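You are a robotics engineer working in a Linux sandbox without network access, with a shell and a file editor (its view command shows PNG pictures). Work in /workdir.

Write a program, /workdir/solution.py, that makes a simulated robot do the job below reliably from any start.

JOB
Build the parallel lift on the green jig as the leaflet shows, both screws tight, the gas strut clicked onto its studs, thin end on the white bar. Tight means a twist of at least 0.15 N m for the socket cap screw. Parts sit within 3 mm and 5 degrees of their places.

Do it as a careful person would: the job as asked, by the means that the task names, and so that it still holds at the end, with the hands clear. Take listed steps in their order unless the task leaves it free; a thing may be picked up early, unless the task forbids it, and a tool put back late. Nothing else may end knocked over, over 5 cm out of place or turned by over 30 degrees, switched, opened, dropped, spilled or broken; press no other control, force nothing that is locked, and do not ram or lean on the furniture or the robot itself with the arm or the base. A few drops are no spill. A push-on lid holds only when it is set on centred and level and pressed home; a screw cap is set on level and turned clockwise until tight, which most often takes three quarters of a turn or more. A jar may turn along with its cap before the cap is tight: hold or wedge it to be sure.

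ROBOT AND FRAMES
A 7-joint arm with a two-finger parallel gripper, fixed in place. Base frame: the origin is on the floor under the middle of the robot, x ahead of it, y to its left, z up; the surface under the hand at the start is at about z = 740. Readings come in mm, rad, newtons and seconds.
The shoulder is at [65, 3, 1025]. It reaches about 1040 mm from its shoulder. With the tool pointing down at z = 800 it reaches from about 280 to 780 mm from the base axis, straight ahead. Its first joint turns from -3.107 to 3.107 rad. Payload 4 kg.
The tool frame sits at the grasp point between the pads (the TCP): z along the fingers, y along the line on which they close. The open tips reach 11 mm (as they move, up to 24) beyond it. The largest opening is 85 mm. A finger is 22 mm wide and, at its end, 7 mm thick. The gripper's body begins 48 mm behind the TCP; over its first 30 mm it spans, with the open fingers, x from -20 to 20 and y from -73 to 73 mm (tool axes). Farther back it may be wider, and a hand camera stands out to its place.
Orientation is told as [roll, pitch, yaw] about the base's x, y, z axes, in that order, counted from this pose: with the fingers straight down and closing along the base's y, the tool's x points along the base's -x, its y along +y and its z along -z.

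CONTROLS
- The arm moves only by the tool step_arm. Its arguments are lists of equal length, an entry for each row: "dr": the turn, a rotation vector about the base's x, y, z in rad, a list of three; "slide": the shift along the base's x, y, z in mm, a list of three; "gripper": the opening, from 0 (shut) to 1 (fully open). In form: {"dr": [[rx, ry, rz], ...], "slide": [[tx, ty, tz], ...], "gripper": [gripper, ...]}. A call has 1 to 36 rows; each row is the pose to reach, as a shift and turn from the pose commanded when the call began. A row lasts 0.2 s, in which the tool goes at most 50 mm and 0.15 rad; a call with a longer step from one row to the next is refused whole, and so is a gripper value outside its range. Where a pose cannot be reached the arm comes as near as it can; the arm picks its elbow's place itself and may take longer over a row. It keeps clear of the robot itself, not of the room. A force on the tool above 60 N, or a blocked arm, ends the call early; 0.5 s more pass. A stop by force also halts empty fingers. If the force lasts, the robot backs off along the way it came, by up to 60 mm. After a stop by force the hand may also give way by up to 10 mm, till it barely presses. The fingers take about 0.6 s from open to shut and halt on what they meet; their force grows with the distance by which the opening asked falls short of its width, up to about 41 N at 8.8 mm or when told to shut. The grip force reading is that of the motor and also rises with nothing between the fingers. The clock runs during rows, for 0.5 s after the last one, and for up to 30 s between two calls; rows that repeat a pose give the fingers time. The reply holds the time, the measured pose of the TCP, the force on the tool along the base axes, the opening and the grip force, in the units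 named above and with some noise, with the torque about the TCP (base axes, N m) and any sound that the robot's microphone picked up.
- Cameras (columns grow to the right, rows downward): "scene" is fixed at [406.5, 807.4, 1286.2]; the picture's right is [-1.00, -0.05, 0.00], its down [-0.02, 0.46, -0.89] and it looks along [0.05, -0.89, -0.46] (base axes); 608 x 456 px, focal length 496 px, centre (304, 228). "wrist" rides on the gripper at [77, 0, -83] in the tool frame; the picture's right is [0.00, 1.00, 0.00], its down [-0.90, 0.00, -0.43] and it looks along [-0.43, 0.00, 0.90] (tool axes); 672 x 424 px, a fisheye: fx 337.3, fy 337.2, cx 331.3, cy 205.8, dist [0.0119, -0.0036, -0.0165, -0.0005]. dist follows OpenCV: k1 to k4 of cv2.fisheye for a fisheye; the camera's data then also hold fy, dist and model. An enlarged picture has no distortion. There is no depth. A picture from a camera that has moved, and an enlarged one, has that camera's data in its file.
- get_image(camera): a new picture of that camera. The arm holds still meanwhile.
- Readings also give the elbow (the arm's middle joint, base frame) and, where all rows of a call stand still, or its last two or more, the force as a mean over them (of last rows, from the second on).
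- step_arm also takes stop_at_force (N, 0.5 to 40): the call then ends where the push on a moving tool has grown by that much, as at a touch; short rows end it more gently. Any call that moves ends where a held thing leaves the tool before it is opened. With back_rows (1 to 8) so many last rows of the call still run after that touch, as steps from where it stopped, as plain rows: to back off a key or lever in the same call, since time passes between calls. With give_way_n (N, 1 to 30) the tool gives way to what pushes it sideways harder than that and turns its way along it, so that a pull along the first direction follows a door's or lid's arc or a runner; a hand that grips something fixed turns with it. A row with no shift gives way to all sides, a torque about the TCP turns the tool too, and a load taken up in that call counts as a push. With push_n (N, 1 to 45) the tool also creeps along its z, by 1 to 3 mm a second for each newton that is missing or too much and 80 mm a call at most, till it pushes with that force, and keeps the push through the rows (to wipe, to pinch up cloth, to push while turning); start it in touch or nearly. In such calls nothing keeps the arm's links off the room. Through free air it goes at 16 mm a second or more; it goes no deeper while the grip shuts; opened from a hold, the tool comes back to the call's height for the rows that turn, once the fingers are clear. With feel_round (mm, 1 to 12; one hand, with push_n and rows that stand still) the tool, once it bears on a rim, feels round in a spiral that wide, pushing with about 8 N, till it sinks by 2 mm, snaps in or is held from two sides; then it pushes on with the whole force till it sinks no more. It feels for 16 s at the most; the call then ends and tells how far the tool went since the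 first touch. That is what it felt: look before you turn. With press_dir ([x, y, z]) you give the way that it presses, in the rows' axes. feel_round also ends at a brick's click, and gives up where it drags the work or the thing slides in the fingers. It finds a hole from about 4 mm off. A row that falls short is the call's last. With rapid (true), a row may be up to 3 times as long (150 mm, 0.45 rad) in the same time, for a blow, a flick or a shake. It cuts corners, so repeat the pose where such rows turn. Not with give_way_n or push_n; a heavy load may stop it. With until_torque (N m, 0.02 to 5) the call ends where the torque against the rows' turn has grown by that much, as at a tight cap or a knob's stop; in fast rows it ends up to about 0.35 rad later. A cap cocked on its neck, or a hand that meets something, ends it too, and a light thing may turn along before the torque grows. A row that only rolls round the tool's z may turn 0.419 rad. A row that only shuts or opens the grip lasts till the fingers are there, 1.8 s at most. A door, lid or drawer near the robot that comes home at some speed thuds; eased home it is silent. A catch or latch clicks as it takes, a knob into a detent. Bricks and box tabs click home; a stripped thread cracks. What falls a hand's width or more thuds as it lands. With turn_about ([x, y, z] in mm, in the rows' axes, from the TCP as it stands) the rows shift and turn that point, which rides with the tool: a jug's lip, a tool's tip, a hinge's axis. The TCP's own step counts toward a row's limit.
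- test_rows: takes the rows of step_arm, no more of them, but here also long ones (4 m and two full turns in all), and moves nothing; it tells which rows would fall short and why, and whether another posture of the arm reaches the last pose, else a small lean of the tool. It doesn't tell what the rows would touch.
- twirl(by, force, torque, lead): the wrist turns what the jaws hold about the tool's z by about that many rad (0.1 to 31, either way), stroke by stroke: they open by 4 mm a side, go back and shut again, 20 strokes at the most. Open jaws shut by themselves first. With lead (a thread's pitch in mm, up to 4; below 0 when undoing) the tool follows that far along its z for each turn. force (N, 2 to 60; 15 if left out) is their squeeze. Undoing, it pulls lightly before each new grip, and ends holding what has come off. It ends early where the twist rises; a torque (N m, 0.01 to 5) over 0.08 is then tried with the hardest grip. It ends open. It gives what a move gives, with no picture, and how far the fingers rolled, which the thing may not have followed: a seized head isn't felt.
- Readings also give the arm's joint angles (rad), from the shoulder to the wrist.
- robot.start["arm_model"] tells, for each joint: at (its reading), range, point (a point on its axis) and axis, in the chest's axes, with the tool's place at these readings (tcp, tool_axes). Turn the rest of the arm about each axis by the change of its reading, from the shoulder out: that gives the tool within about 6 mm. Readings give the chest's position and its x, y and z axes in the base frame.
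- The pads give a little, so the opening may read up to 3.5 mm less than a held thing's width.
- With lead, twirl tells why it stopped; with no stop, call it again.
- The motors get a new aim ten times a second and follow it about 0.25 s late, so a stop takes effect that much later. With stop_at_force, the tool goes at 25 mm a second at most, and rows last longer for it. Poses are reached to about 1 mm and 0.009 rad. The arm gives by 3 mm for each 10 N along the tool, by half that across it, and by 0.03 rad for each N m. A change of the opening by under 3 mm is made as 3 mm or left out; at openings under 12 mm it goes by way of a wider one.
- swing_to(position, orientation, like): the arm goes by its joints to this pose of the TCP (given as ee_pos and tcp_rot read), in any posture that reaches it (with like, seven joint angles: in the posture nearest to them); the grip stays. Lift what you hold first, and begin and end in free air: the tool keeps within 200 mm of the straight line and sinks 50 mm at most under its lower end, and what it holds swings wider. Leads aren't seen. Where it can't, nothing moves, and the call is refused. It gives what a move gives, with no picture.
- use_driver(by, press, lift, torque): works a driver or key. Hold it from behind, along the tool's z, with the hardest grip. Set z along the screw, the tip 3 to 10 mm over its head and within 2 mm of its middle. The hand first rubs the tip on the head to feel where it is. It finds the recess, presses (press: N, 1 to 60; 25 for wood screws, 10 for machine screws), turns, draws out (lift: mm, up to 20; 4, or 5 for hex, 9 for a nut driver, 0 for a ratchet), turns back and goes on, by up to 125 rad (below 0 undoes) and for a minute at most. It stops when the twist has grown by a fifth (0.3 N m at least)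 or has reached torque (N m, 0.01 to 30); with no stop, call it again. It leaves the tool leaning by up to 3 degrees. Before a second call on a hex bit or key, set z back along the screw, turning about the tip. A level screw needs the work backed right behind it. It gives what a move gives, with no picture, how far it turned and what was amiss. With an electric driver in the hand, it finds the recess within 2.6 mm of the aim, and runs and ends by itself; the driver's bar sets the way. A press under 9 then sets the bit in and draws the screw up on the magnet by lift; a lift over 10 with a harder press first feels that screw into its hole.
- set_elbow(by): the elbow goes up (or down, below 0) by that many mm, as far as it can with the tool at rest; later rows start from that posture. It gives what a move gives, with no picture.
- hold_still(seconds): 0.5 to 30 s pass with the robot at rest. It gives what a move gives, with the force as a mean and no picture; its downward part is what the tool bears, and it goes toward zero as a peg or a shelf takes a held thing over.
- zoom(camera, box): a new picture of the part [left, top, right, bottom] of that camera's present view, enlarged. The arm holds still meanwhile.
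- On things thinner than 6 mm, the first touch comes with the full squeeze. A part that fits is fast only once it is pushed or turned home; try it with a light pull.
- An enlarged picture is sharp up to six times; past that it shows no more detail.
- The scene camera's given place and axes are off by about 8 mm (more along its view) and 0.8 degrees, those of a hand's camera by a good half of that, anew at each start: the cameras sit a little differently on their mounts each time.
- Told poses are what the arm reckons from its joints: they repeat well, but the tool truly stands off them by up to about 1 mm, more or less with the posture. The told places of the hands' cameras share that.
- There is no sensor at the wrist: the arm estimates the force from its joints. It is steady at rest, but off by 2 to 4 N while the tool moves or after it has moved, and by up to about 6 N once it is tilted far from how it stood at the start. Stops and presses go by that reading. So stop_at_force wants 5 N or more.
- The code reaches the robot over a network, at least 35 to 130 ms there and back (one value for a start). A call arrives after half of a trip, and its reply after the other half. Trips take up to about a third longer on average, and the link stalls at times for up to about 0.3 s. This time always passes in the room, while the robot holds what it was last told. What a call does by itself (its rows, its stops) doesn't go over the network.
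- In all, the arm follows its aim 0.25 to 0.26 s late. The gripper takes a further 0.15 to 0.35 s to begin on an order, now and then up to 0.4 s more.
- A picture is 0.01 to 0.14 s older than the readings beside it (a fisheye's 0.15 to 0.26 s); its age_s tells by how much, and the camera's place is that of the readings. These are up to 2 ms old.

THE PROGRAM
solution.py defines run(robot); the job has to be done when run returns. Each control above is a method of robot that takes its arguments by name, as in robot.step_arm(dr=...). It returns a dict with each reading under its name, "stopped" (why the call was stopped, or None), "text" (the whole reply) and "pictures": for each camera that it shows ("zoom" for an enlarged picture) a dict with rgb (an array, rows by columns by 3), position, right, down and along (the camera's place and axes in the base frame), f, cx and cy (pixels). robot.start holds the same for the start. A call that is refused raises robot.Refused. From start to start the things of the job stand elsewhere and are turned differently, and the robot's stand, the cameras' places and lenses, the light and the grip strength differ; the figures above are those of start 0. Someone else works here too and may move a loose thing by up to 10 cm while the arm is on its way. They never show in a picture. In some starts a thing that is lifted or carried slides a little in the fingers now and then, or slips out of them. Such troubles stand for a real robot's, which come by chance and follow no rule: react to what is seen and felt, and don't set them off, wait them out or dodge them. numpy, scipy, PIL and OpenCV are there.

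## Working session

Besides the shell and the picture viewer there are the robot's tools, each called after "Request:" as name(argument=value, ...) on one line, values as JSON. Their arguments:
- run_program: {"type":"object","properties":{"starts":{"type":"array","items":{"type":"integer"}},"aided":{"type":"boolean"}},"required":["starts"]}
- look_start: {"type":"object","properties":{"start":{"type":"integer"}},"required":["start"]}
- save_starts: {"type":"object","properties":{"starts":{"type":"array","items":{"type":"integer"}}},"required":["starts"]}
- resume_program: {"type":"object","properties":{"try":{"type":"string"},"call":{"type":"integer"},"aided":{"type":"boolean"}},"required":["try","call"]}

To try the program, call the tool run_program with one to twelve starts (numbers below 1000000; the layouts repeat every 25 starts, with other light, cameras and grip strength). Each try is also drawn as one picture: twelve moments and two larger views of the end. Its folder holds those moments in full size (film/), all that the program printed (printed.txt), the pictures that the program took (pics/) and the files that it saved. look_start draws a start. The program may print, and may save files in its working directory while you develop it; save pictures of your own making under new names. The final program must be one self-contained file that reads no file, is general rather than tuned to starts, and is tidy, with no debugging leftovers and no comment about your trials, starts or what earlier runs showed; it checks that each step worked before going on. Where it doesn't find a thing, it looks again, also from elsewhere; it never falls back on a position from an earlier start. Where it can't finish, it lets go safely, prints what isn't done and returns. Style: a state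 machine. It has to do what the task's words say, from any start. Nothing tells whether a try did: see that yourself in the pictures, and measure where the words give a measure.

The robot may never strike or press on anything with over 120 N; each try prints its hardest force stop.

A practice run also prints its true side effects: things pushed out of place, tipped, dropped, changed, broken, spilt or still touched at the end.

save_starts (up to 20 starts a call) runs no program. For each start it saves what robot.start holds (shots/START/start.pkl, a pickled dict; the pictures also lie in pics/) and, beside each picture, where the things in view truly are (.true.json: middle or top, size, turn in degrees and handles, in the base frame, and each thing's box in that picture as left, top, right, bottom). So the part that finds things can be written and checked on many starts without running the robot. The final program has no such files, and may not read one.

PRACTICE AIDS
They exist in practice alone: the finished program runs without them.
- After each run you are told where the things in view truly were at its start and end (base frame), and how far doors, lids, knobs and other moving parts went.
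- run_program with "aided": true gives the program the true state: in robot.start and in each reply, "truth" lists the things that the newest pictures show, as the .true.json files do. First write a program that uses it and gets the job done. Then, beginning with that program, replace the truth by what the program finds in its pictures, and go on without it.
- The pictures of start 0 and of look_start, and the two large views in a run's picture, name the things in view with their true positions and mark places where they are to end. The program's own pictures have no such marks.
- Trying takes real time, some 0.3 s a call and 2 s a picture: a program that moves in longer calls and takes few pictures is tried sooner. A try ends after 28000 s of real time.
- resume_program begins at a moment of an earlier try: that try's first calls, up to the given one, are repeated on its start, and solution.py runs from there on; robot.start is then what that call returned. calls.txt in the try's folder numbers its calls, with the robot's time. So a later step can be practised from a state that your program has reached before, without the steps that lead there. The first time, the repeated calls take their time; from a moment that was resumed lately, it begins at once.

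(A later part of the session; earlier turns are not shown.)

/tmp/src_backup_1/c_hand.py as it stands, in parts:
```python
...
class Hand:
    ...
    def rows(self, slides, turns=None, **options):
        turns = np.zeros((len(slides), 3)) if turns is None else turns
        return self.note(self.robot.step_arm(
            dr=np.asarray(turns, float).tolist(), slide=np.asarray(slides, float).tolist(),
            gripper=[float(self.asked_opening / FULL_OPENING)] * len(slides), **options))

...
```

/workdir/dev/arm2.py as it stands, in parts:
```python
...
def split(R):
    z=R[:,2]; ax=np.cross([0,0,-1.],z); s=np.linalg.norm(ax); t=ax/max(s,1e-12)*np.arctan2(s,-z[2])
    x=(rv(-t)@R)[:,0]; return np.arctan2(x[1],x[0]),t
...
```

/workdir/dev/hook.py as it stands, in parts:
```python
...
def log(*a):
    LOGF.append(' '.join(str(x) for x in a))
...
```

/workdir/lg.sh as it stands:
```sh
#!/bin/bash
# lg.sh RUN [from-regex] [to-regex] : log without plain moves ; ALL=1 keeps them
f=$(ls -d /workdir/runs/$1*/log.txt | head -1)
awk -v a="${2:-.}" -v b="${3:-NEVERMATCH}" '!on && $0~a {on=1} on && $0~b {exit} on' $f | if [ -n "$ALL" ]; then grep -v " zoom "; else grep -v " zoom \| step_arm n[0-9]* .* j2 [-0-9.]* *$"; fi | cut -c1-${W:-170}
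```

Request:
run_program(starts=[1,2,3,4,5,8], aided=true)

```text
start 1: the program ran to its end; ended at 1813 s after 1020 calls; force stops 0; side effects: none; picture: runs/028_start1/film.png
truly, at the start (base frame, mm): ground pivot dowel middle [519.0, 307.0, 769.0], turned -92.0 degrees; flanged bush middle [783.0, 242.0, 753.0], turned 157.0 degrees; ground pivot dowel middle [517.0, 257.0, 769.0], turned -92.0 degrees; flanged bush middle [580.0, 413.0, 753.0], turned -53.0 degrees; ground pivot dowel middle [515.0, 207.0, 769.0], turned -92.0 degrees; flanged bush middle [473.0, 13.0, 753.0], turned -55.0 degrees; ground pivot dowel middle [513.0, 157.0, 769.0], turned -92.0 degrees; flanged bush middle [519.0, 49.0, 753.0], turned 106.0 degrees; plain lift bar middle [527.0, -137.0, 750.0], turned -87.0 degrees; studded lift bar middle [666.0, 246.0, 760.0], turned 85.0 degrees; lift side plate middle [637.0, -389.0, 760.0], turned -17.0 degrees; lift side plate middle [705.0, -410.0, 760.0], turned -17.0 degrees; socket cap screw middle [477.0, -352.0, 745.0], turned 159.0 degrees; socket cap screw middle [576.0, -261.0, 745.0], turned -167.0 degrees; short gas strut middle [926.0, -416.0, 749.0], turned -63.0 degrees; pin and bush board middle [544.0, 231.0, 747.0], turned -92.0 degrees
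truly, at the end (base frame, mm): ground pivot dowel middle [612.0, -224.0, 773.0], turned -138.0 degrees; ground pivot dowel middle [778.0, 24.0, 773.0], turned -116.0 degrees; ground pivot dowel middle [688.0, 24.0, 773.0], turned -116.0 degrees; ground pivot dowel middle [702.0, -224.0, 774.0], turned -138.0 degrees; plain lift bar middle [650.0, -100.0, 770.0], turned 73.0 degrees; studded lift bar middle [740.0, -100.0, 780.0], turned -107.0 degrees; lift side plate middle [733.0, 24.0, 790.0], turned 91.0 degrees; lift side plate middle [657.0, -225.0, 790.0], turned 90.0 degrees; socket cap screw middle [733.0, 24.0, 788.0], turned 136.0 degrees; socket cap screw middle [657.0, -224.0, 788.0], turned -163.0 degrees; short gas strut middle [718.0, -95.0, 800.0], turned -90.0 degrees; pin and bush board middle [544.0, 230.0, 747.0], turned -92.0 degrees
press_home: the dowel 2 is 2.6 mm off its height
press_home: the dowel 3 is 3.9 mm off its height
The lift is built.

start 2: the program ran to its end; ended at 1818 s after 976 calls; force stops 0; side effects: none; picture: runs/028_start2/film.png
truly, at the start (base frame, mm): ground pivot dowel middle [487.0, 249.0, 769.0], turned -60.0 degrees; flanged bush middle [401.0, 364.0, 753.0], turned -65.0 degrees; ground pivot dowel middle [512.0, 205.0, 769.0], turned -60.0 degrees; flanged bush middle [634.0, 364.0, 753.0], turned 135.0 degrees; ground pivot dowel middle [537.0, 162.0, 769.0], turned -60.0 degrees; flanged bush middle [465.0, -75.0, 753.0], turned 179.0 degrees; ground pivot dowel middle [561.0, 119.0, 769.0], turned -60.0 degrees; flanged bush middle [367.0, 246.0, 753.0], turned -124.0 degrees; plain lift bar middle [407.0, -212.0, 750.0], turned -91.0 degrees; studded lift bar middle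 [519.0, 39.0, 760.0], turned -177.0 degrees; lift side plate middle [537.0, -423.0, 760.0], turned -22.0 degrees; lift side plate middle [604.0, -450.0, 760.0], turned -22.0 degrees; socket cap screw middle [398.0, -423.0, 745.0], turned 143.0 degrees; socket cap screw middle [371.0, -512.0, 745.0], turned -38.0 degrees; short gas strut middle [724.0, -481.0, 749.0], turned -59.0 degrees
truly, at the end (base frame, mm): ground pivot dowel middle [602.0, -275.0, 773.0], turned -102.0 degrees; ground pivot dowel middle [678.0, -26.0, 773.0], turned -83.0 degrees; ground pivot dowel middle [588.0, -26.0, 773.0], turned -82.0 degrees; ground pivot dowel middle [512.0, -275.0, 773.0], turned -105.0 degrees; plain lift bar middle [549.0, -150.0, 770.0], turned -107.0 degrees; studded lift bar middle [640.0, -150.0, 780.0], turned -107.0 degrees; lift side plate middle [633.0, -26.0, 790.0], turned 90.0 degrees; lift side plate middle [556.0, -275.0, 790.0], turned 90.0 degrees; socket cap screw middle [557.0, -274.0, 788.0], turned 177.0 degrees; socket cap screw middle [633.0, -26.0, 788.0], turned 98.0 degrees; short gas strut middle [618.0, -145.0, 800.0], turned -90.0 degrees; pin and bush board middle [548.0, 197.0, 747.0], turned -60.0 degrees
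take: the plain bar has been moved
centre_bar: the plain bar is not seen on its dowels
centre_bar: the plain bar is not seen on its dowels
centre_bar: the plain bar is not seen on its dowels
tighten: the screw 1 is not tight
The lift is built.

start 3: the program ran to its end; ended at 1727 s after 996 calls; force stops 0; side effects: none; picture: runs/028_start3/film.png
truly, at the start (base frame, mm): ground pivot dowel middle [511.0, 357.0, 769.0], turned -87.0 degrees; flanged bush middle [422.0, 180.0, 753.0], turned 136.0 degrees; ground pivot dowel middle [514.0, 307.0, 769.0], turned -87.0 degrees; flanged bush middle [522.0, 134.0, 753.0], turned 34.0 degrees; ground pivot dowel middle [517.0, 257.0, 769.0], turned -87.0 degrees; flanged bush middle [590.0, 146.0, 753.0], turned -64.0 degrees; ground pivot dowel middle [519.0, 207.0, 769.0], turned -87.0 degrees; flanged bush middle [605.0, 467.0, 753.0], turned -165.0 degrees; plain lift bar middle [457.0, -124.0, 750.0], turned 105.0 degrees; studded lift bar middle [725.0, 302.0, 760.0], turned -104.0 degrees; lift side plate middle [596.0, -369.0, 760.0], turned 25.0 degrees; lift side plate middle [662.0, -338.0, 760.0], turned 25.0 degrees; socket cap screw middle [424.0, -340.0, 745.0], turned -82.0 degrees; socket cap screw middle [758.0, -249.0, 745.0], turned 106.0 degrees; short gas strut middle [815.0, -387.0, 749.0], turned -100.0 degrees; pin and bush board middle [543.0, 283.0, 747.0], turned -87.0 degrees
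truly, at the end (base frame, mm): ground pivot dowel middle [638.0, 75.0, 773.0], turned -133.0 degrees; ground pivot dowel middle [562.0, -174.0, 773.0], turned -154.0 degrees; ground pivot dowel middle [652.0, -174.0, 773.0], turned -131.0 degrees; ground pivot dowel middle [728.0, 75.0, 773.0], turned -108.0 degrees; plain lift bar middle [599.0, -49.0, 770.0], turned -107.0 degrees; studded lift bar middle [690.0, -50.0, 780.0], turned 73.0 degrees; lift side plate middle [683.0, 75.0, 790.0], turned 90.0 degrees; lift side plate middle [607.0, -174.0, 790.0], turned 90.0 degrees; socket cap screw middle [607.0, -174.0, 788.0], turned -171.0 degrees; socket cap screw middle [683.0, 74.0, 788.0], turned 1.0 degrees; short gas strut middle [668.0, -45.0, 800.0], turned -90.0 degrees; pin and bush board middle [543.0, 284.0, 747.0], turned -87.0 degrees
tighten: the screw 2 is not tight
tighten: the screw 2 is not tight
tighten: the screw 2 is not tight
take: the strut has been moved
inspect: the strut is not where it was seen
The lift is built.

start 4: the program ran to its end; ended at 1641 s after 930 calls; force stops 1, the hardest at 60 N; side effects: none; picture: runs/028_start4/film.png
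truly, at the start (base frame, mm): ground pivot dowel middle [477.0, 361.0, 769.0], turned -91.0 degrees; flanged bush middle [425.0, 341.0, 750.0], turned 45.0 degrees; ground pivot dowel middle [476.0, 311.0, 769.0], turned -91.0 degrees; flanged bush middle [690.0, 486.0, 753.0], turned -127.0 degrees; ground pivot dowel middle [476.0, 261.0, 769.0], turned -91.0 degrees; flanged bush middle [420.0, 19.0, 753.0], turned 131.0 degrees; ground pivot dowel middle [475.0, 211.0, 769.0], turned -91.0 degrees; flanged bush middle [498.0, 450.0, 753.0], turned 135.0 degrees; plain lift bar middle [497.0, -127.0, 750.0], turned -85.0 degrees; studded lift bar middle [714.0, 288.0, 760.0], turned -140.0 degrees; lift side plate middle [567.0, -366.0, 760.0], turned -4.0 degrees; lift side plate middle [639.0, -370.0, 760.0], turned -4.0 degrees; socket cap screw middle [567.0, -229.0, 745.0], turned 52.0 degrees; socket cap screw middle [440.0, -223.0, 745.0], turned 154.0 degrees; short gas strut middle [836.0, -377.0, 749.0], turned 13.0 degrees; t-handle hex key middle [488.0, -459.0, 795.0], turned -88.0 degrees
truly, at the end (base frame, mm): ground pivot dowel middle [562.0, -175.0, 773.0], turned -159.0 degrees; ground pivot dowel middle [638.0, 74.0, 773.0], turned -135.0 degrees; ground pivot dowel middle [652.0, -175.0, 773.0], turned -135.0 degrees; ground pivot dowel middle [728.0, 74.0, 773.0], turned -112.0 degrees; plain lift bar middle [600.0, -51.0, 770.0], turned 73.0 degrees; studded lift bar middle [689.0, -50.0, 780.0], turned -107.0 degrees; lift side plate middle [682.0, 74.0, 790.0], turned 90.0 degrees; lift side plate middle [606.0, -175.0, 790.0], turned 90.0 degrees; socket cap screw middle [607.0, -174.0, 788.0], turned -161.0 degrees; socket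 cap screw middle [683.0, 74.0, 788.0], turned -89.0 degrees; short gas strut middle [668.0, -45.0, 800.0], turned -90.0 degrees; pin and bush board middle [504.0, 284.0, 747.0], turned -90.0 degrees
choose: no dowel is to be reached
The lift is built.

start 5: the program ran to its end; ended at 1523 s after 914 calls; force stops 0; side effects: none; picture: runs/028_start5/film.png
truly, at the start (base frame, mm): ground pivot dowel middle [412.0, 359.0, 769.0], turned -83.0 degrees; flanged bush middle [657.0, 138.0, 753.0], turned -97.0 degrees; ground pivot dowel middle [418.0, 309.0, 769.0], turned -83.0 degrees; flanged bush middle [437.0, 138.0, 753.0], turned -170.0 degrees; ground pivot dowel middle [424.0, 259.0, 769.0], turned -83.0 degrees; flanged bush middle [398.0, 80.0, 753.0], turned -18.0 degrees; ground pivot dowel middle [430.0, 210.0, 769.0], turned -83.0 degrees; flanged bush middle [731.0, -98.0, 753.0], turned 162.0 degrees; plain lift bar middle [430.0, -133.0, 750.0], turned -93.0 degrees; studded lift bar middle [579.0, 236.0, 760.0], turned -97.0 degrees; lift side plate middle [586.0, -407.0, 760.0], turned -21.0 degrees; lift side plate middle [653.0, -432.0, 760.0], turned -21.0 degrees; socket cap screw middle [504.0, -416.0, 745.0], turned 109.0 degrees; socket cap screw middle [761.0, -293.0, 745.0], turned -6.0 degrees; short gas strut middle [831.0, -414.0, 749.0], turned 74.0 degrees; pin and bush board middle [449.0, 288.0, 747.0], turned -83.0 degrees
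truly, at the end (base frame, mm): ground pivot dowel middle [678.0, 24.0, 773.0], turned -128.0 degrees; ground pivot dowel middle [512.0, -224.0, 773.0], turned -151.0 degrees; ground pivot dowel middle [602.0, -224.0, 773.0], turned -128.0 degrees; plain lift bar middle [550.0, -99.0, 770.0], turned 73.0 degrees; studded lift bar middle [640.0, -100.0, 780.0], turned -107.0 degrees; lift side plate middle [633.0, 25.0, 790.0], turned 90.0 degrees; lift side plate middle [557.0, -224.0, 790.0], turned 90.0 degrees; socket cap screw middle [536.0, -230.0, 799.0], turned 170.0 degrees; socket cap screw middle [633.0, 24.0, 788.0], turned 153.0 degrees; short gas strut middle [831.0, -414.0, 749.0], turned 74.0 degrees; t-handle hex key middle [419.0, -479.0, 795.0], turned -97.0 degrees; side plate rest middle [620.0, -420.0, 748.0], turned -111.0 degrees; screw and key board middle [425.0, -429.0, 751.0], turned -97.0 degrees
take: the bush has been moved
tighten: the screw 2 is -7.6 mm off its height
choose: no screw is to be reached
choose: no screw is to be reached
choose: no screw is to be reached
choose: no screw is to be reached
choose: no screw is to be reached
choose: no screw is to be reached
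choose: no screw is to be reached
survey: the arm did not get where it was sent (None)
Not done: screw 2, strut

start 8: the program ran to its end; ended at 1484 s after 872 calls; force stops 0; side effects: none; picture: runs/028_start8/film.png
truly, at the start (base frame, mm): ground pivot dowel middle [524.0, 343.0, 769.0], turned -81.0 degrees; flanged bush middle [765.0, 125.0, 753.0], turned 12.0 degrees; ground pivot dowel middle [531.0, 294.0, 769.0], turned -81.0 degrees; flanged bush middle [477.0, 74.0, 753.0], turned 118.0 degrees; ground pivot dowel middle [539.0, 244.0, 769.0], turned -81.0 degrees; flanged bush middle [588.0, 111.0, 753.0], turned 3.0 degrees; ground pivot dowel middle [546.0, 195.0, 769.0], turned -81.0 degrees; flanged bush middle [525.0, 54.0, 753.0], turned 90.0 degrees; plain lift bar middle [523.0, -127.0, 750.0], turned -83.0 degrees; studded lift bar middle [702.0, 275.0, 760.0], turned -84.0 degrees; lift side plate middle [646.0, -380.0, 760.0], turned 0.0 degrees; lift side plate middle [718.0, -381.0, 760.0], turned 0.0 degrees; socket cap screw middle [597.0, -467.0, 745.0], turned 127.0 degrees; socket cap screw middle [470.0, -298.0, 745.0], turned -54.0 degrees; short gas strut middle [969.0, -412.0, 749.0], turned -12.0 degrees; pin and bush board middle [563.0, 273.0, 747.0], turned -81.0 degrees
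truly, at the end (base frame, mm): ground pivot dowel middle [702.0, -224.0, 773.0], turned -149.0 degrees; ground pivot dowel middle [612.0, -224.0, 773.0], turned -126.0 degrees; ground pivot dowel middle [688.0, 24.0, 773.0], turned -104.0 degrees; ground pivot dowel middle [778.0, 25.0, 773.0], turned -103.0 degrees; plain lift bar middle [650.0, -100.0, 770.0], turned 73.0 degrees; studded lift bar middle [740.0, -100.0, 780.0], turned -107.0 degrees; lift side plate middle [733.0, 25.0, 790.0], turned 90.0 degrees; lift side plate middle [657.0, -224.0, 790.0], turned 91.0 degrees; socket cap screw middle [657.0, -224.0, 788.0], turned -119.0 degrees; socket cap screw middle [733.0, 24.0, 788.0], turned 112.0 degrees; short gas strut middle [718.0, -95.0, 800.0], turned -90.0 degrees
The lift is built.
```

```bash
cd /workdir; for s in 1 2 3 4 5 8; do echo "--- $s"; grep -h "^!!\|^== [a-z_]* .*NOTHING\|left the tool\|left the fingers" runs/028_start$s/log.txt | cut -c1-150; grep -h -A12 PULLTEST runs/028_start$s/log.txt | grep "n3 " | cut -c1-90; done
```

```text
--- 1
!! press_home Trouble('the dowel 2 is 2.6 mm off its height')
!! press_home Trouble('the dowel 3 is 3.9 mm off its height')
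   #678 step_arm n1  pos [ 704.7 -224.6  810.3] F [1.  1.3 0.5] w 13.5 j2 0.09 stopped in row 1: the held thing left the tool; the commanded pose is n
      TEXT 0]] | stops so far: 4 | stopped in row 1: the held thing left the tool; the commanded pose is now the measured one
   #1014 step_arm n3  pos [ 718.3 -172.   818.7] F [-0.9  4.7  1.3] w 18.1 j2 -0.34  
   #1015 step_arm n3  pos [ 718.2 -172.   818.8] F [-0.2  4.7 -0.2] w 18.1 j2 -0.34  
   #1016 step_arm n3  pos [ 718.2 -172.   818.8] F [ 0.5  4.6 -1.9] w 18.1 j2 -0.34  
   #1017 step_arm n3  pos [ 718.2 -172.1  818.7] F [-0.8  4.9  1.2] w 18.1 j2 -0.34  
--- 2
!! take Trouble('the plain bar has been moved')
!! centre_bar Trouble('the plain bar is not seen on its dowels')
!! centre_bar Trouble('the plain bar is not seen on its dowels')
!! centre_bar Trouble('the plain bar is not seen on its dowels')
   #505 step_arm n1  pos [677.7 -26.6 810.5] F [-0.3 -0.8  0.8] w 12.0 j2 0.12 stopped in row 1: the held thing left the tool; the commanded pose is n
      TEXT 0]] | stopped in row 1: the held thing left the tool; the commanded pose is now the measured one
   #565 step_arm n1  pos [587.6 -26.7 810.3] F [-0.3 -0.2  0.4] w 13.5 j2 0.03 stopped in row 1: the held thing left the tool; the commanded pose is n
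      TEXT 0]] | stopped in row 1: the held thing left the tool; the commanded pose is now the measured one
   #625 step_arm n1  pos [ 602.7 -275.2  810.4] F [-0.9 -1.   0.8] w 13.2 j2 0.11 stopped in row 1: the held thing left the tool; the commanded pose i
      TEXT 0]] | stopped in row 1: the held thing left the tool; the commanded pose is now the measured one
!! tighten Trouble('the screw 1 is not tight')
   #970 step_arm n3  pos [ 617.8 -223.3  819. ] F [ 2.  -1.1 -1. ] w 18.0 j2 0.00  
   #971 step_arm n3  pos [ 617.8 -223.3  819.1] F [ 1.9 -1.1 -4.4] w 18.0 j2 -0.00  
   #972 step_arm n3  pos [ 617.8 -223.3  819.1] F [ 1.9 -1.  -7.3] w 18.0 j2 -0.00  
   #973 step_arm n3  pos [ 617.9 -223.3  818.9] F [ 0.9 -0.7 -0.9] w 18.0 j2 -0.00  
--- 3
   #419 step_arm n1  pos [728.5  74.3 809.6] F [-2.3 -1.3 -0.9] w 9.9 j2 -0.09 stopped in row 1: the held thing left the tool; the commanded pose is n
      TEXT 0]] | stopped in row 1: the held thing left the tool; the commanded pose is now the measured one
   #482 step_arm n1  pos [636.4  75.6 809.7] F [-0.8 -0.9  1.4] w 14.0 j2 0.02 stopped in row 1: the held thing left the tool; the commanded pose is n
      TEXT 0]] | stopped in row 1: the held thing left the tool; the commanded pose is now the measured one
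!! tighten Trouble('the screw 2 is not tight')
!! tighten Trouble('the screw 2 is not tight')
!! tighten Trouble('the screw 2 is not tight')
!! take Trouble('the strut has been moved')
!! inspect Trouble('the strut is not where it was seen')
   #990 step_arm n3  pos [ 667.2 -121.6  818.3] F [-2.3  0.8 -0.1] w 17.9 j2 0.16  
   #991 step_arm n3  pos [ 667.1 -121.6  818.3] F [-1.3  0.7 -1.9] w 17.9 j2 0.16  
   #992 step_arm n3  pos [ 667.1 -121.6  818.3] F [-0.6  0.4 -3.5] w 17.9 j2 0.16  
   #993 step_arm n3  pos [ 667.1 -121.6  818.2] F [-1.8  0.7  0.8] w 17.9 j2 0.16  
--- 4
!! choose Trouble('no dowel is to be reached')
   #924 step_arm n3  pos [ 667.2 -124.4  818.7] F [-1.5  0.   0.2] w 18.0 j2 0.03  
   #925 step_arm n3  pos [ 667.2 -124.4  818.8] F [-1.6 -0.1 -2.4] w 18.0 j2 0.03  
   #926 step_arm n3  pos [ 667.2 -124.4  818.8] F [-3.2 -1.5 -5.2] w 18.0 j2 0.03  
   #927 step_arm n3  pos [ 667.3 -124.4  818.7] F [-2.9 -0.4  0.6] w 18.0 j2 0.03  
--- 5
   #382 step_arm n1  pos [676.9  24.5 809.8] F [1.2 0.5 0.7] w 10.1 j2 0.02 stopped in row 1: the held thing left the tool; the commanded pose is now 
      TEXT 0]] | stopped in row 1: the held thing left the tool; the commanded pose is now the measured one
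   #441 step_arm n1  pos [587.2  25.2 809.8] F [2.2 1.4 0.6] w 12.8 j2 0.01 stopped in row 1: the held thing left the tool; the commanded pose is now 
      TEXT 0]] | stopped in row 1: the held thing left the tool; the commanded pose is now the measured one
!! take Trouble('the bush has been moved')
   #525 step_arm n1  pos [ 602.2 -223.7  809.7] F [0.3 2.  1.3] w 13.1 j2 -0.09 stopped in row 1: the held thing left the tool; the commanded pose is 
      TEXT 0]] | stopped in row 1: the held thing left the tool; the commanded pose is now the measured one
   #582 step_arm n1  pos [ 512.  -224.4  809.9] F [2.4 1.6 1.6] w 13.1 j2 -0.05 stopped in row 1: the held thing left the tool; the commanded pose is 
      TEXT 0]] | stopped in row 1: the held thing left the tool; the commanded pose is now the measured one
!! tighten Trouble('the screw 2 is -7.6 mm off its height')
!! choose Trouble('no screw is to be reached')
!! choose Trouble('no screw is to be reached')
!! choose Trouble('no screw is to be reached')
!! choose Trouble('no screw is to be reached')
!! choose Trouble('no screw is to be reached')
!! choose Trouble('no screw is to be reached')
!! choose Trouble('no screw is to be reached')
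!! survey Trouble('the arm did not get where it was sent (None)')
--- 8
   #546 step_arm n1  pos [ 702.  -223.5  810.1] F [-0.2  0.   3.8] w 11.2 j2 0.18 stopped in row 1: the held thing left the tool; the commanded pose i
      TEXT 0.0, 1.0]] | stops so far: 3 | stopped in row 1: the held thing left the tool; the commanded pose is now the measured one
   #866 step_arm n3  pos [ 717.6 -171.7  818.8] F [ 0.3 -0.7 -0.2] w 18.0 j2 -0.30  
   #867 step_arm n3  pos [ 717.7 -171.7  818.9] F [-0.3 -0.5 -3.4] w 18.0 j2 -0.30  
   #868 step_arm n3  pos [ 717.7 -171.7  818.9] F [-0.4 -0.6 -6.2] w 18.0 j2 -0.30  
   #869 step_arm n3  pos [ 717.8 -171.7  818.8] F [-1.5 -0.8 -0.2] w 18.0 j2 -0.30  
```

```bash
cd /workdir; for s in 1 2 3 4 5 8; do echo "--- $s"; grep -h "HELD" runs/028_start$s/log.txt | awk '{print}' | sed 's/ *HELD //; s/truth-belief .*in tool//' | uniq | awk 'NR%1==0' | python3 -c "
import sys,re
for l in sys.stdin:
    m=re.match(r'(.*?) *\[(.*?)\] yaw (\S+) tilt (\S+)',l); v=[float(x) for x in m.group(2).split()]
    if max(map(abs,v))>1.9: print('  ',m.group(1)[-12:],v,m.group(4))
"; done
```

```text
--- 1
--- 2
   et cap screw [-0.97, 0.45, 2.9] 2
--- 3
   et cap screw [-0.22, 0.4, 2.2] 2
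--- 4
--- 5
    pivot dowel [-0.43, 0.5, 9.99] 1
--- 8
```

```bash
cd /workdir; ALL=1 W=125 ./lg.sh 028_start1 "== insert dowel 2" "== survey" | grep -v "   move" | tail -48;  ALL=1 W=125 ./lg.sh 028_start1 "!! press_home.*dowel 2" "== inspect" | sed -n '/== press_home/,$p' | tail -22
```

```text
== insert dowel 2 after call 111
   #112 step_arm n9  pos [688.7  24.5 814.2] F [ 0.2  0.5 -0.2] w 10.0 j2 -0.14  
   #113 step_arm n4  pos [688.6  24.5 814.1] F [0.1 0.1 0.1] w 10.0 j2 -0.14  
   #114 step_arm n1  pos [688.7  23.7 811.6] F [ 0.5 -0.1  1.2] w 10.0 j2 -0.14  
   #115 step_arm n1  pos [688.9  24.4 809.3] F [ 0.6 -0.5  0.7] w 10.0 j2 -0.14  
   #116 step_arm n1  pos [688.8  24.5 809.2] F [-1.  -0.7  3.6] w 10.0 j2 -0.14  
   #117 step_arm n1  pos [688.   24.6 808.7] F [-2.9  0.1  7.6] w 10.0 j2 -0.14  
   #118 step_arm n1  pos [688.1  24.6 807.2] F [-3.4 -0.1  9.8] w 10.0 j2 -0.14  
   #119 step_arm n1  pos [688.   24.7 807.1] F [-3.3 -0.1 12.5] w 10.0 j2 -0.14  
   #120 step_arm n1  pos [688.2  24.8 805.4] F [-3.4 -0.4 12.6] w 10.0 j2 -0.14  
   #121 step_arm n1  pos [688.5  24.7 804. ] F [-3.3 -0.4 14.4] w 10.0 j2 -0.14  
   #122 step_arm n1  pos [688.5  24.7 804. ] F [-4.5 -0.4 17. ] w 10.0 j2 -0.14  
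   #123 step_arm n1  pos [689.   24.7 803.5] F [-2.9 -0.4 19.9] w 10.0 j2 -0.14  
   #124 step_arm n1  pos [689.8  24.9 802.7] F [-1.8  0.4 21.1] w 10.0 j2 -0.14  
   #125 step_arm n1  pos [690.2  24.9 802.6] F [1.6 1.4 0.1] w 10.0 j2 -0.14  
   #126 step_arm n2  pos [688.8  23.8 802.5] F [ 0.1  0.3 -0.7] w 24.3 j2 -0.14  
   #127 step_arm n2  pos [688.5  24.1 823. ] F [-0.2  0.5 -1.1] w 24.3 j2 -0.14  
== choose dowel 2 after call 127
== press_home dowel 2 after call 127
   #128 step_arm n7  pos [688.8  24.1 838.8] F [ 0.7  0.1 -0.9] w 0.0 j2 -0.15  
   #129 step_arm n1  pos [687.9  24.2 836.8] F [ 0.7  0.6 -0.3] w 0.0 j2 -0.15  
   #130 step_arm n1  pos [687.9  24.2 833.2] F [0.6 0.7 0.2] w 0.0 j2 -0.15  
   #131 step_arm n1  pos [687.9  24.3 831.4] F [0.5 1.5 0.4] w 0.0 j2 -0.15  
   #132 step_arm n1  pos [687.9  24.3 829.2] F [0.1 1.5 0.7] w 0.0 j2 -0.15  
   #133 step_arm n1  pos [687.9  24.3 827.6] F [0.2 2.  2.8] w 0.0 j2 -0.15  
   #134 step_arm n1  pos [688.2  24.4 827.5] F [-1.1  1.8  7.2] w 0.0 j2 -0.15  
   #135 step_arm n1  pos [688.2  24.3 827.5] F [-0.7  2.4  9.5] w 0.0 j2 -0.15  
   #136 step_arm n1  pos [688.3  24.2 827.5] F [-0.7  2.5 13.2] w 0.0 j2 -0.17  
   #137 step_arm n1  pos [688.2  24.2 827.4] F [-0.3  2.4 15.5] w 0.0 j2 -0.17  
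   #138 step_arm n1  pos [688.3  24.2 827.4] F [-1.8  2.3 19.6] w 0.0 j2 -0.17  
   #139 step_arm n1  pos [688.3  24.2 827.3] F [-1.5  2.1 22. ] w 0.0 j2 -0.17  
   #140 step_arm n1  pos [688.4  24.2 827.3] F [-3.1  2.1 26.1] w 0.0 j2 -0.17  
   #141 step_arm n1  pos [688.3  24.2 827.2] F [-2.9  1.8 28.7] w 0.0 j2 -0.17  
   #142 step_arm n1  pos [688.4  24.3 827.2] F [-4.   1.7 31.6] w 0.0 j2 -0.17  
   #143 step_arm n1  pos [688.2  24.1 827.1] F [-3.9  2.  35.5] w 0.0 j2 -0.17  
   #144 step_arm n1  pos [688.   24.5 827.1] F [-5.4  1.8 38.4] w 0.0 j2 -0.17  
   #145 step_arm n1  pos [687.7  24.2 826.9] F [-4.9  1.8 40.3] w 0.0 j2 -0.17  
   #146 step_arm n1  pos [687.8  24.4 826.6] F [-6.7  1.9 44.6] w 0.0 j2 -0.17  
   #147 step_arm n1  pos [687.5  24.9 826.3] F [-8.4  1.6 47.6] w 0.0 j2 -0.17  
   #148 step_arm n1  pos [687.2  24.6 825.5] F [-8.3  1.7 49.8] w 0.0 j2 -0.17  
   #149 step_arm n1  pos [686.8  24.9 825. ] F [-9.5  1.9 52.3] w 0.0 j2 -0.17  
   #150 step_arm n1  pos [686.2  25.2 824.5] F [-10.7   1.9  54.9] w 0.0 j2 -0.17  
   #151 step_arm n1  pos [687.2  24.8 824.7] F [0.3 2.3 0.9] w 0.0 j2 -0.17  
   #152 step_arm n1  pos [687.6  24.4 835.9] F [ 0.   0.1 -1. ] w 0.0 j2 -0.17  
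   PUSHED proud 2.55
!! press_home Trouble('the dowel 2 is 2.6 mm off its height')
== recover dowel 2 after call 152
   #153 step_arm n1  pos [687.8  24.1 842.3] F [-0.6  0.3 -1.6] w 0.0 j2 -0.17  
   #181 step_arm n1  pos [688.3  24.6 824.5] F [-0.9  1.2  5.2] w 0.0 j2 -0.34  
   #182 step_arm n1  pos [688.2  24.6 824.5] F [-0.1  1.8  7.5] w 0.0 j2 -0.34  
   #183 step_arm n1  pos [688.1  24.6 824.4] F [ 0.4  1.7 11.2] w 0.0 j2 -0.34  
   #184 step_arm n1  pos [688.1  24.6 824.4] F [-0.7  1.5 14.1] w 0.0 j2 -0.34  
   #185 step_arm n1  pos [688.   24.6 824.4] F [-0.3  1.4 17.7] w 0.0 j2 -0.34  
   #186 step_arm n1  pos [688.   24.6 824.4] F [-1.7  1.2 20.9] w 0.0 j2 -0.34  
   #187 step_arm n1  pos [687.9  24.8 824.3] F [-2.2  1.2 24.3] w 0.0 j2 -0.34  
   #188 step_arm n1  pos [687.9  25.1 824.3] F [-3.5  1.2 27.4] w 0.0 j2 -0.34  
   #189 step_arm n1  pos [687.9  25.1 824.2] F [-5.2  1.6 31.6] w 0.0 j2 -0.34  
   #190 step_arm n1  pos [688.1  25.1 824.2] F [-4.7  1.6 33.8] w 0.0 j2 -0.34  
   #191 step_arm n1  pos [688.  25. 824.] F [-5.9  1.5 36.5] w 0.0 j2 -0.34  
   #192 step_arm n1  pos [687.8  25.  823.8] F [-5.6  1.1 40.1] w 0.0 j2 -0.34  
   #193 step_arm n1  pos [687.4  25.1 823.4] F [-6.8  0.9 42.9] w 0.0 j2 -0.34  
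   #194 step_arm n1  pos [687.3  25.1 823.1] F [-8.   0.8 45.9] w 0.0 j2 -0.34  
   #195 step_arm n1  pos [687.2  24.9 822.8] F [-8.1  0.5 48.2] w 0.0 j2 -0.34  
   #196 step_arm n1  pos [687.1  24.8 822.3] F [-9.4  0.4 51.1] w 0.0 j2 -0.33  
   #197 step_arm n1  pos [688.   24.6 822.1] F [-1.5  1.3  2.7] w 0.0 j2 -0.36  
   #198 step_arm n1  pos [688.3  25.6 834.3] F [ 0.5  0.7 -1.1] w 0.0 j2 -0.36  
   PUSHED proud 0.35
== choose dowel 2 after call 198
   #199 set_elbow n0 {'by': 200} pos [688.6  24.7 834.5] F [ 0.2  0.9 -1.1] w 0.0 j2 -0.18  
   move dowel [513.5  156.52 769.35] final cost 0.0+0.0+0.0 open 24 24 from [479.75   0.33 794.25   0.06   0.    -0.  ] to [6
```

```bash
cd /workdir; cat > dev/press_stats.py <<'EOF'
import sys,re,glob,numpy as np
np.set_printoptions(precision=1,suppress=True)
for f in sorted(glob.glob('/workdir/runs/%s*/log.txt'%sys.argv[1])):
    L=open(f).read().split('\n'); cur=None; rows=[]
    for l in L:
        if l.startswith('== '): cur=l.split(' after')[0][3:]; rows=[]
        m=re.search(r'step_arm n1 .*pos \[(.*?)\] F \[(.*?)\]',l)
        if m: rows.append([float(x) for x in (m.group(1)+' '+m.group(2)).split()])
        if 'PUSHED' in l and re.search(sys.argv[2],cur):
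            R=np.array(rows); k=R[:,5].argmax(); c=np.flatnonzero(R[:,5]>6)
            if not len(c): continue
            c=c[0]; u=R[c,:2]-[65,0]; r=np.linalg.norm(u); u/=r; B=np.array([u,[-u[1],u[0]]])
            mv=np.flatnonzero(R[:k+1,2]<R[c,2]-0.7)
            print(f.split('/')[-2],cur[11:],'r %.0f'%r,'drift',B@(R[k,:2]-R[c,:2]),'dF',B@(R[k,3:5]-R[max(c-2,0),3:5]),'Fz %.0f'%R[k,5],'sank %.1f'%(R[c,2]-R[k,2]),'from F %.0f'%(R[mv[0],5] if len(mv) else 0),l.split()[-1]); rows=[]
EOF
python dev/press_stats.py 028 "dowel|bush"
```

```text
028_start1 dowel 1 r 711 drift [-0.9  0.6] dF [-7.8  0.5] Fz 42 sank 2.2 from F 35 -0.02
028_start1 dowel 2 r 624 drift [-2.   0.9] dF [-10.8   0.8] Fz 55 sank 3.0 from F 45 2.55
028_start1 dowel 2 r 624 drift [-1.1  0.2] dF [-10.   -0.5] Fz 51 sank 2.2 from F 43 0.35
028_start1 dowel 3 r 676 drift [ 0.  -0.3] dF [-6.2  0.4] Fz 46 sank 1.7 from F 35 3.85
028_start1 dowel 3 r 676 drift [-1.4  0.3] dF [-8.2 -1.1] Fz 47 sank 2.1 from F 34 1.55
028_start1 dowel 4 r 592 drift [-0.3  0.1] dF [-5.8  0.5] Fz 47 sank 2.8 from F 36 -0.15
028_start1 bush 1 r 711 drift [-0.3  0.1] dF [-8.7  0. ] Fz 41 sank 13.6 from F 20 0.03
028_start1 bush 2 r 626 drift [-1.6  1.1] dF [-8.6 -0.9] Fz 49 sank 10.9 from F 19 0.41
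028_start1 bush 3 r 678 drift [-1.2  0.5] dF [-9.7 -1.7] Fz 50 sank 11.2 from F 21 0.31
028_start1 bush 4 r 593 drift [-0.8  0.2] dF [-8.9 -1.2] Fz 48 sank 10.8 from F 18 0.51
028_start2 dowel 1 r 613 drift [ 1.  -0.5] dF [-2.2 -0.4] Fz 45 sank 6.2 from F 22 0.30
028_start2 dowel 2 r 524 drift [-0.3  0.2] dF [-6.  -0.1] Fz 49 sank 0.2 from F 0 -0.10
028_start2 dowel 3 r 603 drift [-0.3  0.2] dF [-8.1  1.8] Fz 47 sank 0.2 from F 0 -0.10
028_start2 dowel 4 r 525 drift [-0.3  0.2] dF [-5.8 -0.4] Fz 48 sank 0.3 from F 0 -0.20
028_start2 bush 1 r 614 drift [-0.8  0.8] dF [-8.1  3. ] Fz 49 sank 13.5 from F 20 0.26
028_start2 bush 2 r 523 drift [-1.  -0.4] dF [-6.7  0.3] Fz 50 sank 11.7 from F 23 0.16
028_start2 bush 3 r 604 drift [-0.5  0.7] dF [-7.9  0.7] Fz 48 sank 10.2 from F 12 0.56
028_start2 bush 4 r 525 drift [-0.2 -0. ] dF [-5.9 -0.2] Fz 49 sank 13.7 from F 20 0.26
028_start3 dowel 1 r 667 drift [ 0.8 -0.2] dF [-4.2  0.1] Fz 46 sank 6.0 from F 24 -0.12
028_start3 dowel 2 r 578 drift [-0.2 -0.2] dF [-6.5 -0.5] Fz 46 sank 0.2 from F 0 -0.22
028_start3 dowel 3 r 612 drift [ 0.7 -0.1] dF [-5.1 -0.6] Fz 46 sank 6.5 from F 21 -0.32
028_start3 dowel 4 r 526 drift [0.9 0.2] dF [-1.3 -1.2] Fz 44 sank 5.9 from F 19 -0.12
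028_start3 bush 1 r 667 drift [ 0.2 -0.5] dF [-8.4 -1.9] Fz 45 sank 13.4 from F 23 0.14
028_start3 bush 2 r 577 drift [0.7 0.2] dF [-6.7  1.6] Fz 48 sank 9.7 from F 16 0.24
028_start3 bush 3 r 612 drift [-0.8 -0. ] dF [-6.9 -0.4] Fz 48 sank 13.7 from F 20 -0.06
028_start3 bush 4 r 526 drift [-0.1 -1.2] dF [-6.1 -3.4] Fz 49 sank 13.2 from F 25 0.24
028_start4 dowel 1 r 667 drift [-0.1 -0.2] dF [-5.9  2. ] Fz 47 sank 0.2 from F 0 -0.33
028_start4 dowel 2 r 577 drift [0.7 0.1] dF [-7.5  0.3] Fz 48 sank 1.5 from F 30 -0.13
028_start4 dowel 3 r 612 drift [-0.1 -0. ] dF [-8.  0.] Fz 48 sank 0.2 from F 0 -0.23
028_start4 dowel 4 r 527 drift [1.2 0.1] dF [-4.3 -0.7] Fz 41 sank 3.7 from F 27 0.27
028_start4 bush 1 r 667 drift [-0.3  1.1] dF [-7.4  1.7] Fz 48 sank 10.9 from F 24 0.53
028_start4 bush 2 r 579 drift [-0.7  0.5] dF [-8.2  0.6] Fz 49 sank 13.4 from F 22 0.13
028_start4 bush 3 r 613 drift [-0.9  0.2] dF [-10.3   1.1] Fz 49 sank 9.9 from F 19 0.03
028_start4 bush 4 r 527 drift [-0.5  0.7] dF [-5.9  0.7] Fz 48 sank 14.3 from F 9 -0.07
028_start5 dowel 1 r 614 drift [-0.5  0.1] dF [-7.  1.] Fz 47 sank 6.2 from F 21 -0.38
028_start5 dowel 2 r 523 drift [-0.2 -0.3] dF [-5.  -1.7] Fz 51 sank 0.2 from F 0 0.02
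028_start5 dowel 3 r 582 drift [ 1.3 -0.2] dF [-3.9  1.4] Fz 49 sank 6.5 from F 24 -0.08
028_start5 dowel 4 r 501 drift [ 0.6 -0.4] dF [-3.5  1.8] Fz 47 sank 6.2 from F 23 0.02
028_start5 bush 1 r 613 drift [-0.6 -0.4] dF [-10.8   0. ] Fz 49 sank 12.8 from F 19 0.28
028_start5 bush 2 r 524 drift [-0.6 -0.2] dF [-4.3  0.8] Fz 51 sank 11.2 from F 19 -0.02
028_start5 bush 3 r 582 drift [ 0.8 -0.8] dF [-8.4  0.6] Fz 47 sank 10.8 from F 23 0.18
028_start5 bush 4 r 500 drift [-0.3 -0. ] dF [-6.8  1.4] Fz 53 sank 13.1 from F 16 0.28
028_start8 dowel 1 r 711 drift [-0.2 -0.2] dF [-8.8 -1.2] Fz 41 sank 0.3 from F 0 0.11
028_start8 dowel 2 r 623 drift [ 0.2 -0.2] dF [-5.6  0.4] Fz 47 sank 0.0 from F 0 -0.02
028_start8 dowel 3 r 675 drift [-0.4 -0.3] dF [-5.9 -0.6] Fz 44 sank 5.0 from F 19 0.18
028_start8 dowel 4 r 591 drift [ 0.7 -0.7] dF [-5.8 -0.6] Fz 46 sank 1.0 from F 20 -0.02
028_start8 bush 1 r 712 drift [-1.4  0.2] dF [-6.8 -0.7] Fz 41 sank 9.9 from F 16 0.26
028_start8 bush 2 r 623 drift [-0.8 -0.3] dF [-6.1 -1.1] Fz 47 sank 9.5 from F 14 0.34
028_start8 bush 3 r 675 drift [-0.6 -0.8] dF [-8.3  0.5] Fz 49 sank 10.8 from F 21 0.04
028_start8 bush 4 r 591 drift [-1.1 -0.8] dF [-10.2  -1.2] Fz 51 sank 10.8 from F 20 0.34
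```

```bash
cd /workdir; for s in 1 2 3 4 5 8; do echo "--- $s"; sed -n '/== tighten/,$p' runs/028_start$s/log.txt | grep -A1 "twirl\|PUSHED" | grep -v "^--\|step_arm\|== choose\|set_elbow" | sed "s/n0 {.*}//; s/TEXT.*fingers rolled/rolled/; s/the twist at the wrist rose to the torque asked for/TORQUE/" | paste -sd' ' | sed 's/  */ /g; s/#/\n#/g' | cut -c1-230; done
```

```text
--- 1
 
#868 twirl pos [733.7 24.7 822.3] F [0.7 1.7 0. ] w 19.7 j2 0.50 rolled: 15.533 | strokes: 6 
#869 twirl pos [733. 25. 818.6] F [1.5 1.5 1.3] w 19.7 j2 0.54 rolled: 15.708 | strokes: 6 
#870 twirl pos [732.8 24.8 818.4] F [1.8 2.3 0.2] w 19.7 j2 0.04 TORQUE rolled: 6.405 | strokes: 6 | stopped: TORQUE PUSHED proud 0.45 
#927 twirl pos [ 657.2 -223.6 822.3] F [-0.2 1.9 -1. ] w 19.7 j2 0.73 rolled: 15.708 | strokes: 6 
#928 twirl pos [ 656.7 -223.7 818.6] F [ 1.4 2.6 -0.3] w 19.7 j2 0.72 rolled: 15.708 | strokes: 6 
#929 twirl pos [ 657. -224. 818.4] F [-0.3 1.6 0.4] w 20.0 j2 0.53 TORQUE rolled: 5.376 | strokes: 5 | stopped: TORQUE PUSHED proud 0.45 PUSHED proud -0.15 PUSHED proud -0.35
--- 2
 
#789 twirl pos [634. -25.6 822.9] F [-0.4 -1.2 -0.2] w 19.5 j2 0.78 rolled: 15.882 | strokes: 6 
#790 twirl pos [634. -25.6 819.8] F [-0.2 -0.4 -1.1] w 19.5 j2 0.80 rolled: 15.708 | strokes: 6 
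#791 twirl pos [632.5 -26.2 818.8] F [-0.5 -0.5 0.3] w 20.1 j2 0.65 it turns too hard, or the strokes slip, at about 0.18 N m rolled: 4.904 | strokes: 4 | stopped: it turns too hard, or the strokes slip, at about 0.18 N m PUSHED p
#829 twirl pos [633.6 -26.2 823.6] F [ 0.8 -1.6 -0.5] w 12.9 j2 -0.61 TORQUE rolled: 3.334 | strokes: 6 | stopped: TORQUE PUSHED proud 0.60 
#885 twirl pos [ 557.6 -274.7 823.1] F [ 0.9 0.2 -0.4] w 19.5 j2 0.88 rolled: 15.882 | strokes: 6 
#886 twirl pos [ 557.9 -274.6 819.7] F [-0.8 -0.3 -0.4] w 19.5 j2 0.88 rolled: 15.708 | strokes: 6 
#887 twirl pos [ 556.7 -273.5 818.9] F [ 0.4 -0.8 0. ] w 20.1 j2 0.19 TORQUE rolled: 6.51 | strokes: 7 | stopped: TORQUE PUSHED proud 0.60 PUSHED proud -0.00 PUSHED proud -0.40
--- 3
 
#693 twirl pos [682.9 74.7 822.8] F [-1.5 -1.2 0.2] w 19.6 j2 0.64 rolled: 15.708 | strokes: 6 
#694 twirl pos [682.8 73.9 818.5] F [-1.8 0.4 -0.5] w 19.6 j2 0.64 rolled: 15.708 | strokes: 6 
#695 twirl pos [682.5 73.7 818. ] F [-3.5 0.6 0. ] w 20.0 j2 0.41 TORQUE rolled: 5.637 | strokes: 6 | stopped: TORQUE PUSHED proud 0.38 
#731 twirl pos [ 606.3 -174.4 821.8] F [-2.6 -0.5 -1.8] w 19.6 j2 0.84 rolled: 15.882 | strokes: 6 
#732 twirl pos [ 606. -174.2 818.5] F [-2. -0.5 -1.1] w 20.0 j2 0.65 rolled: 14.87 | strokes: 7 
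#733 twirl pos [ 606.8 -174.3 818.1] F [-3.3 -0.1 -0.7] w 20.5 j2 0.31 it turns too hard, or the strokes slip, at about 0.23 N m rolled: 4.573 | strokes: 8 | stopped: it turns too hard, or the strokes slip, at about 0.23 N m PUSHE
#770 twirl pos [ 607.3 -174.2 825.8] F [-3.2 0.5 -2.2] w 0.0 j2 -0.17 the jaws are shut, and hold nothing rolled: 0.0 | strokes: 0 | stopped: the jaws are shut, and hold nothing PUSHED proud 0.48 !! tighten Trouble('the screw 2 is
#806 twirl pos [ 606.5 -174.1 825.8] F [-3.4 -0.3 -0.7] w 0.0 j2 -0.27 the jaws are shut, and hold nothing rolled: 0.0 | strokes: 0 | stopped: the jaws are shut, and hold nothing PUSHED proud 0.58 !! tighten Trouble('the screw 2 i
#844 twirl pos [ 606.7 -174.2 822.8] F [-3.2 0.2 -0.4] w 12.4 j2 -0.76 TORQUE rolled: 0.279 | strokes: 2 | stopped: TORQUE PUSHED proud 0.38 PUSHED proud -0.32 PUSHED proud -1.32
--- 4
 
#776 twirl pos [683.1 73.8 823. ] F [-0.4 -0.1 1.7] w 19.6 j2 0.73 rolled: 15.882 | strokes: 6 
#777 twirl pos [682.3 74.6 822.3] F [-0.3 0.9 0.9] w 19.6 j2 0.68 rolled: 15.533 | strokes: 6 
#778 twirl pos [682.5 74. 822.4] F [0.1 0.4 0.7] w 18.4 j2 0.04 TORQUE rolled: 6.283 | strokes: 6 | stopped: TORQUE PUSHED proud 0.37 
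#836 twirl pos [ 606.7 -174.2 822.7] F [-1.4 -1. 0.8] w 19.9 j2 0.85 rolled: 15.882 | strokes: 6 
#837 twirl pos [ 607. -174.4 819.5] F [ 0.7 -0.6 0.5] w 19.9 j2 0.85 rolled: 15.708 | strokes: 6 
#838 twirl pos [ 606.5 -174.5 818.3] F [-2. -1.3 1.3] w 19.9 j2 0.73 TORQUE rolled: 5.585 | strokes: 4 | stopped: TORQUE PUSHED proud 0.37 PUSHED proud -0.23 PUSHED proud -0.53
--- 5
 
#689 twirl pos [633.4 24.4 824.7] F [1.2 2.2 0.8] w 19.6 j2 0.76 rolled: 15.882 | strokes: 6 
#690 twirl pos [632.9 24.2 821.9] F [0.4 2.5 0.8] w 18.4 j2 0.78 rolled: 15.708 | strokes: 6 
#691 twirl pos [633. 23.9 821.2] F [0.6 2. 0.3] w 18.4 j2 0.49 TORQUE rolled: 5.62 | strokes: 4 | stopped: TORQUE PUSHED proud 0.52 
#732 twirl pos [ 557.2 -223.9 825.4] F [1. 1.8 1.2] w 0.0 j2 0.24 the jaws are shut, and hold nothing rolled: 0.0 | strokes: 0 | stopped: the jaws are shut, and hold nothing PUSHED proud -7.58 !! tighten Trouble('the screw 2 is -7
--- 8
 
#722 twirl pos [733.1 23.9 823.6] F [ 0.9 -0.2 -0.1] w 20.0 j2 0.50 rolled: 15.533 | strokes: 6 
#723 twirl pos [732.1 24.1 822.2] F [ 0.7 -0.6 -0.2] w 20.8 j2 0.53 rolled: 15.708 | strokes: 6 
#724 twirl pos [732.8 24.1 821.2] F [ 0.4 -1. -0.3] w 20.4 j2 -0.09 TORQUE rolled: 7.121 | strokes: 5 | stopped: TORQUE PUSHED proud 0.58 
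#780 twirl pos [ 657.4 -224. 822.5] F [-0.6 -0.8 0.3] w 19.6 j2 0.74 rolled: 15.708 | strokes: 6 
#781 twirl pos [ 657.1 -224.2 819.6] F [ 0.4 -0.8 0. ] w 19.6 j2 0.72 rolled: 15.708 | strokes: 6 
#782 twirl pos [ 656.8 -224.7 818.4] F [0.2 1.4 0.9] w 19.6 j2 0.34 rolled: 7.47 | strokes: 7 
#783 twirl pos [ 655.3 -221.3 818.4] F [-0.8 0.3 1.1] w 20.0 j2 0.19 TORQUE rolled: 1.955 | strokes: 6 | stopped: TORQUE PUSHED proud 0.48 PUSHED proud -0.02 PUSHED proud -0.22
```

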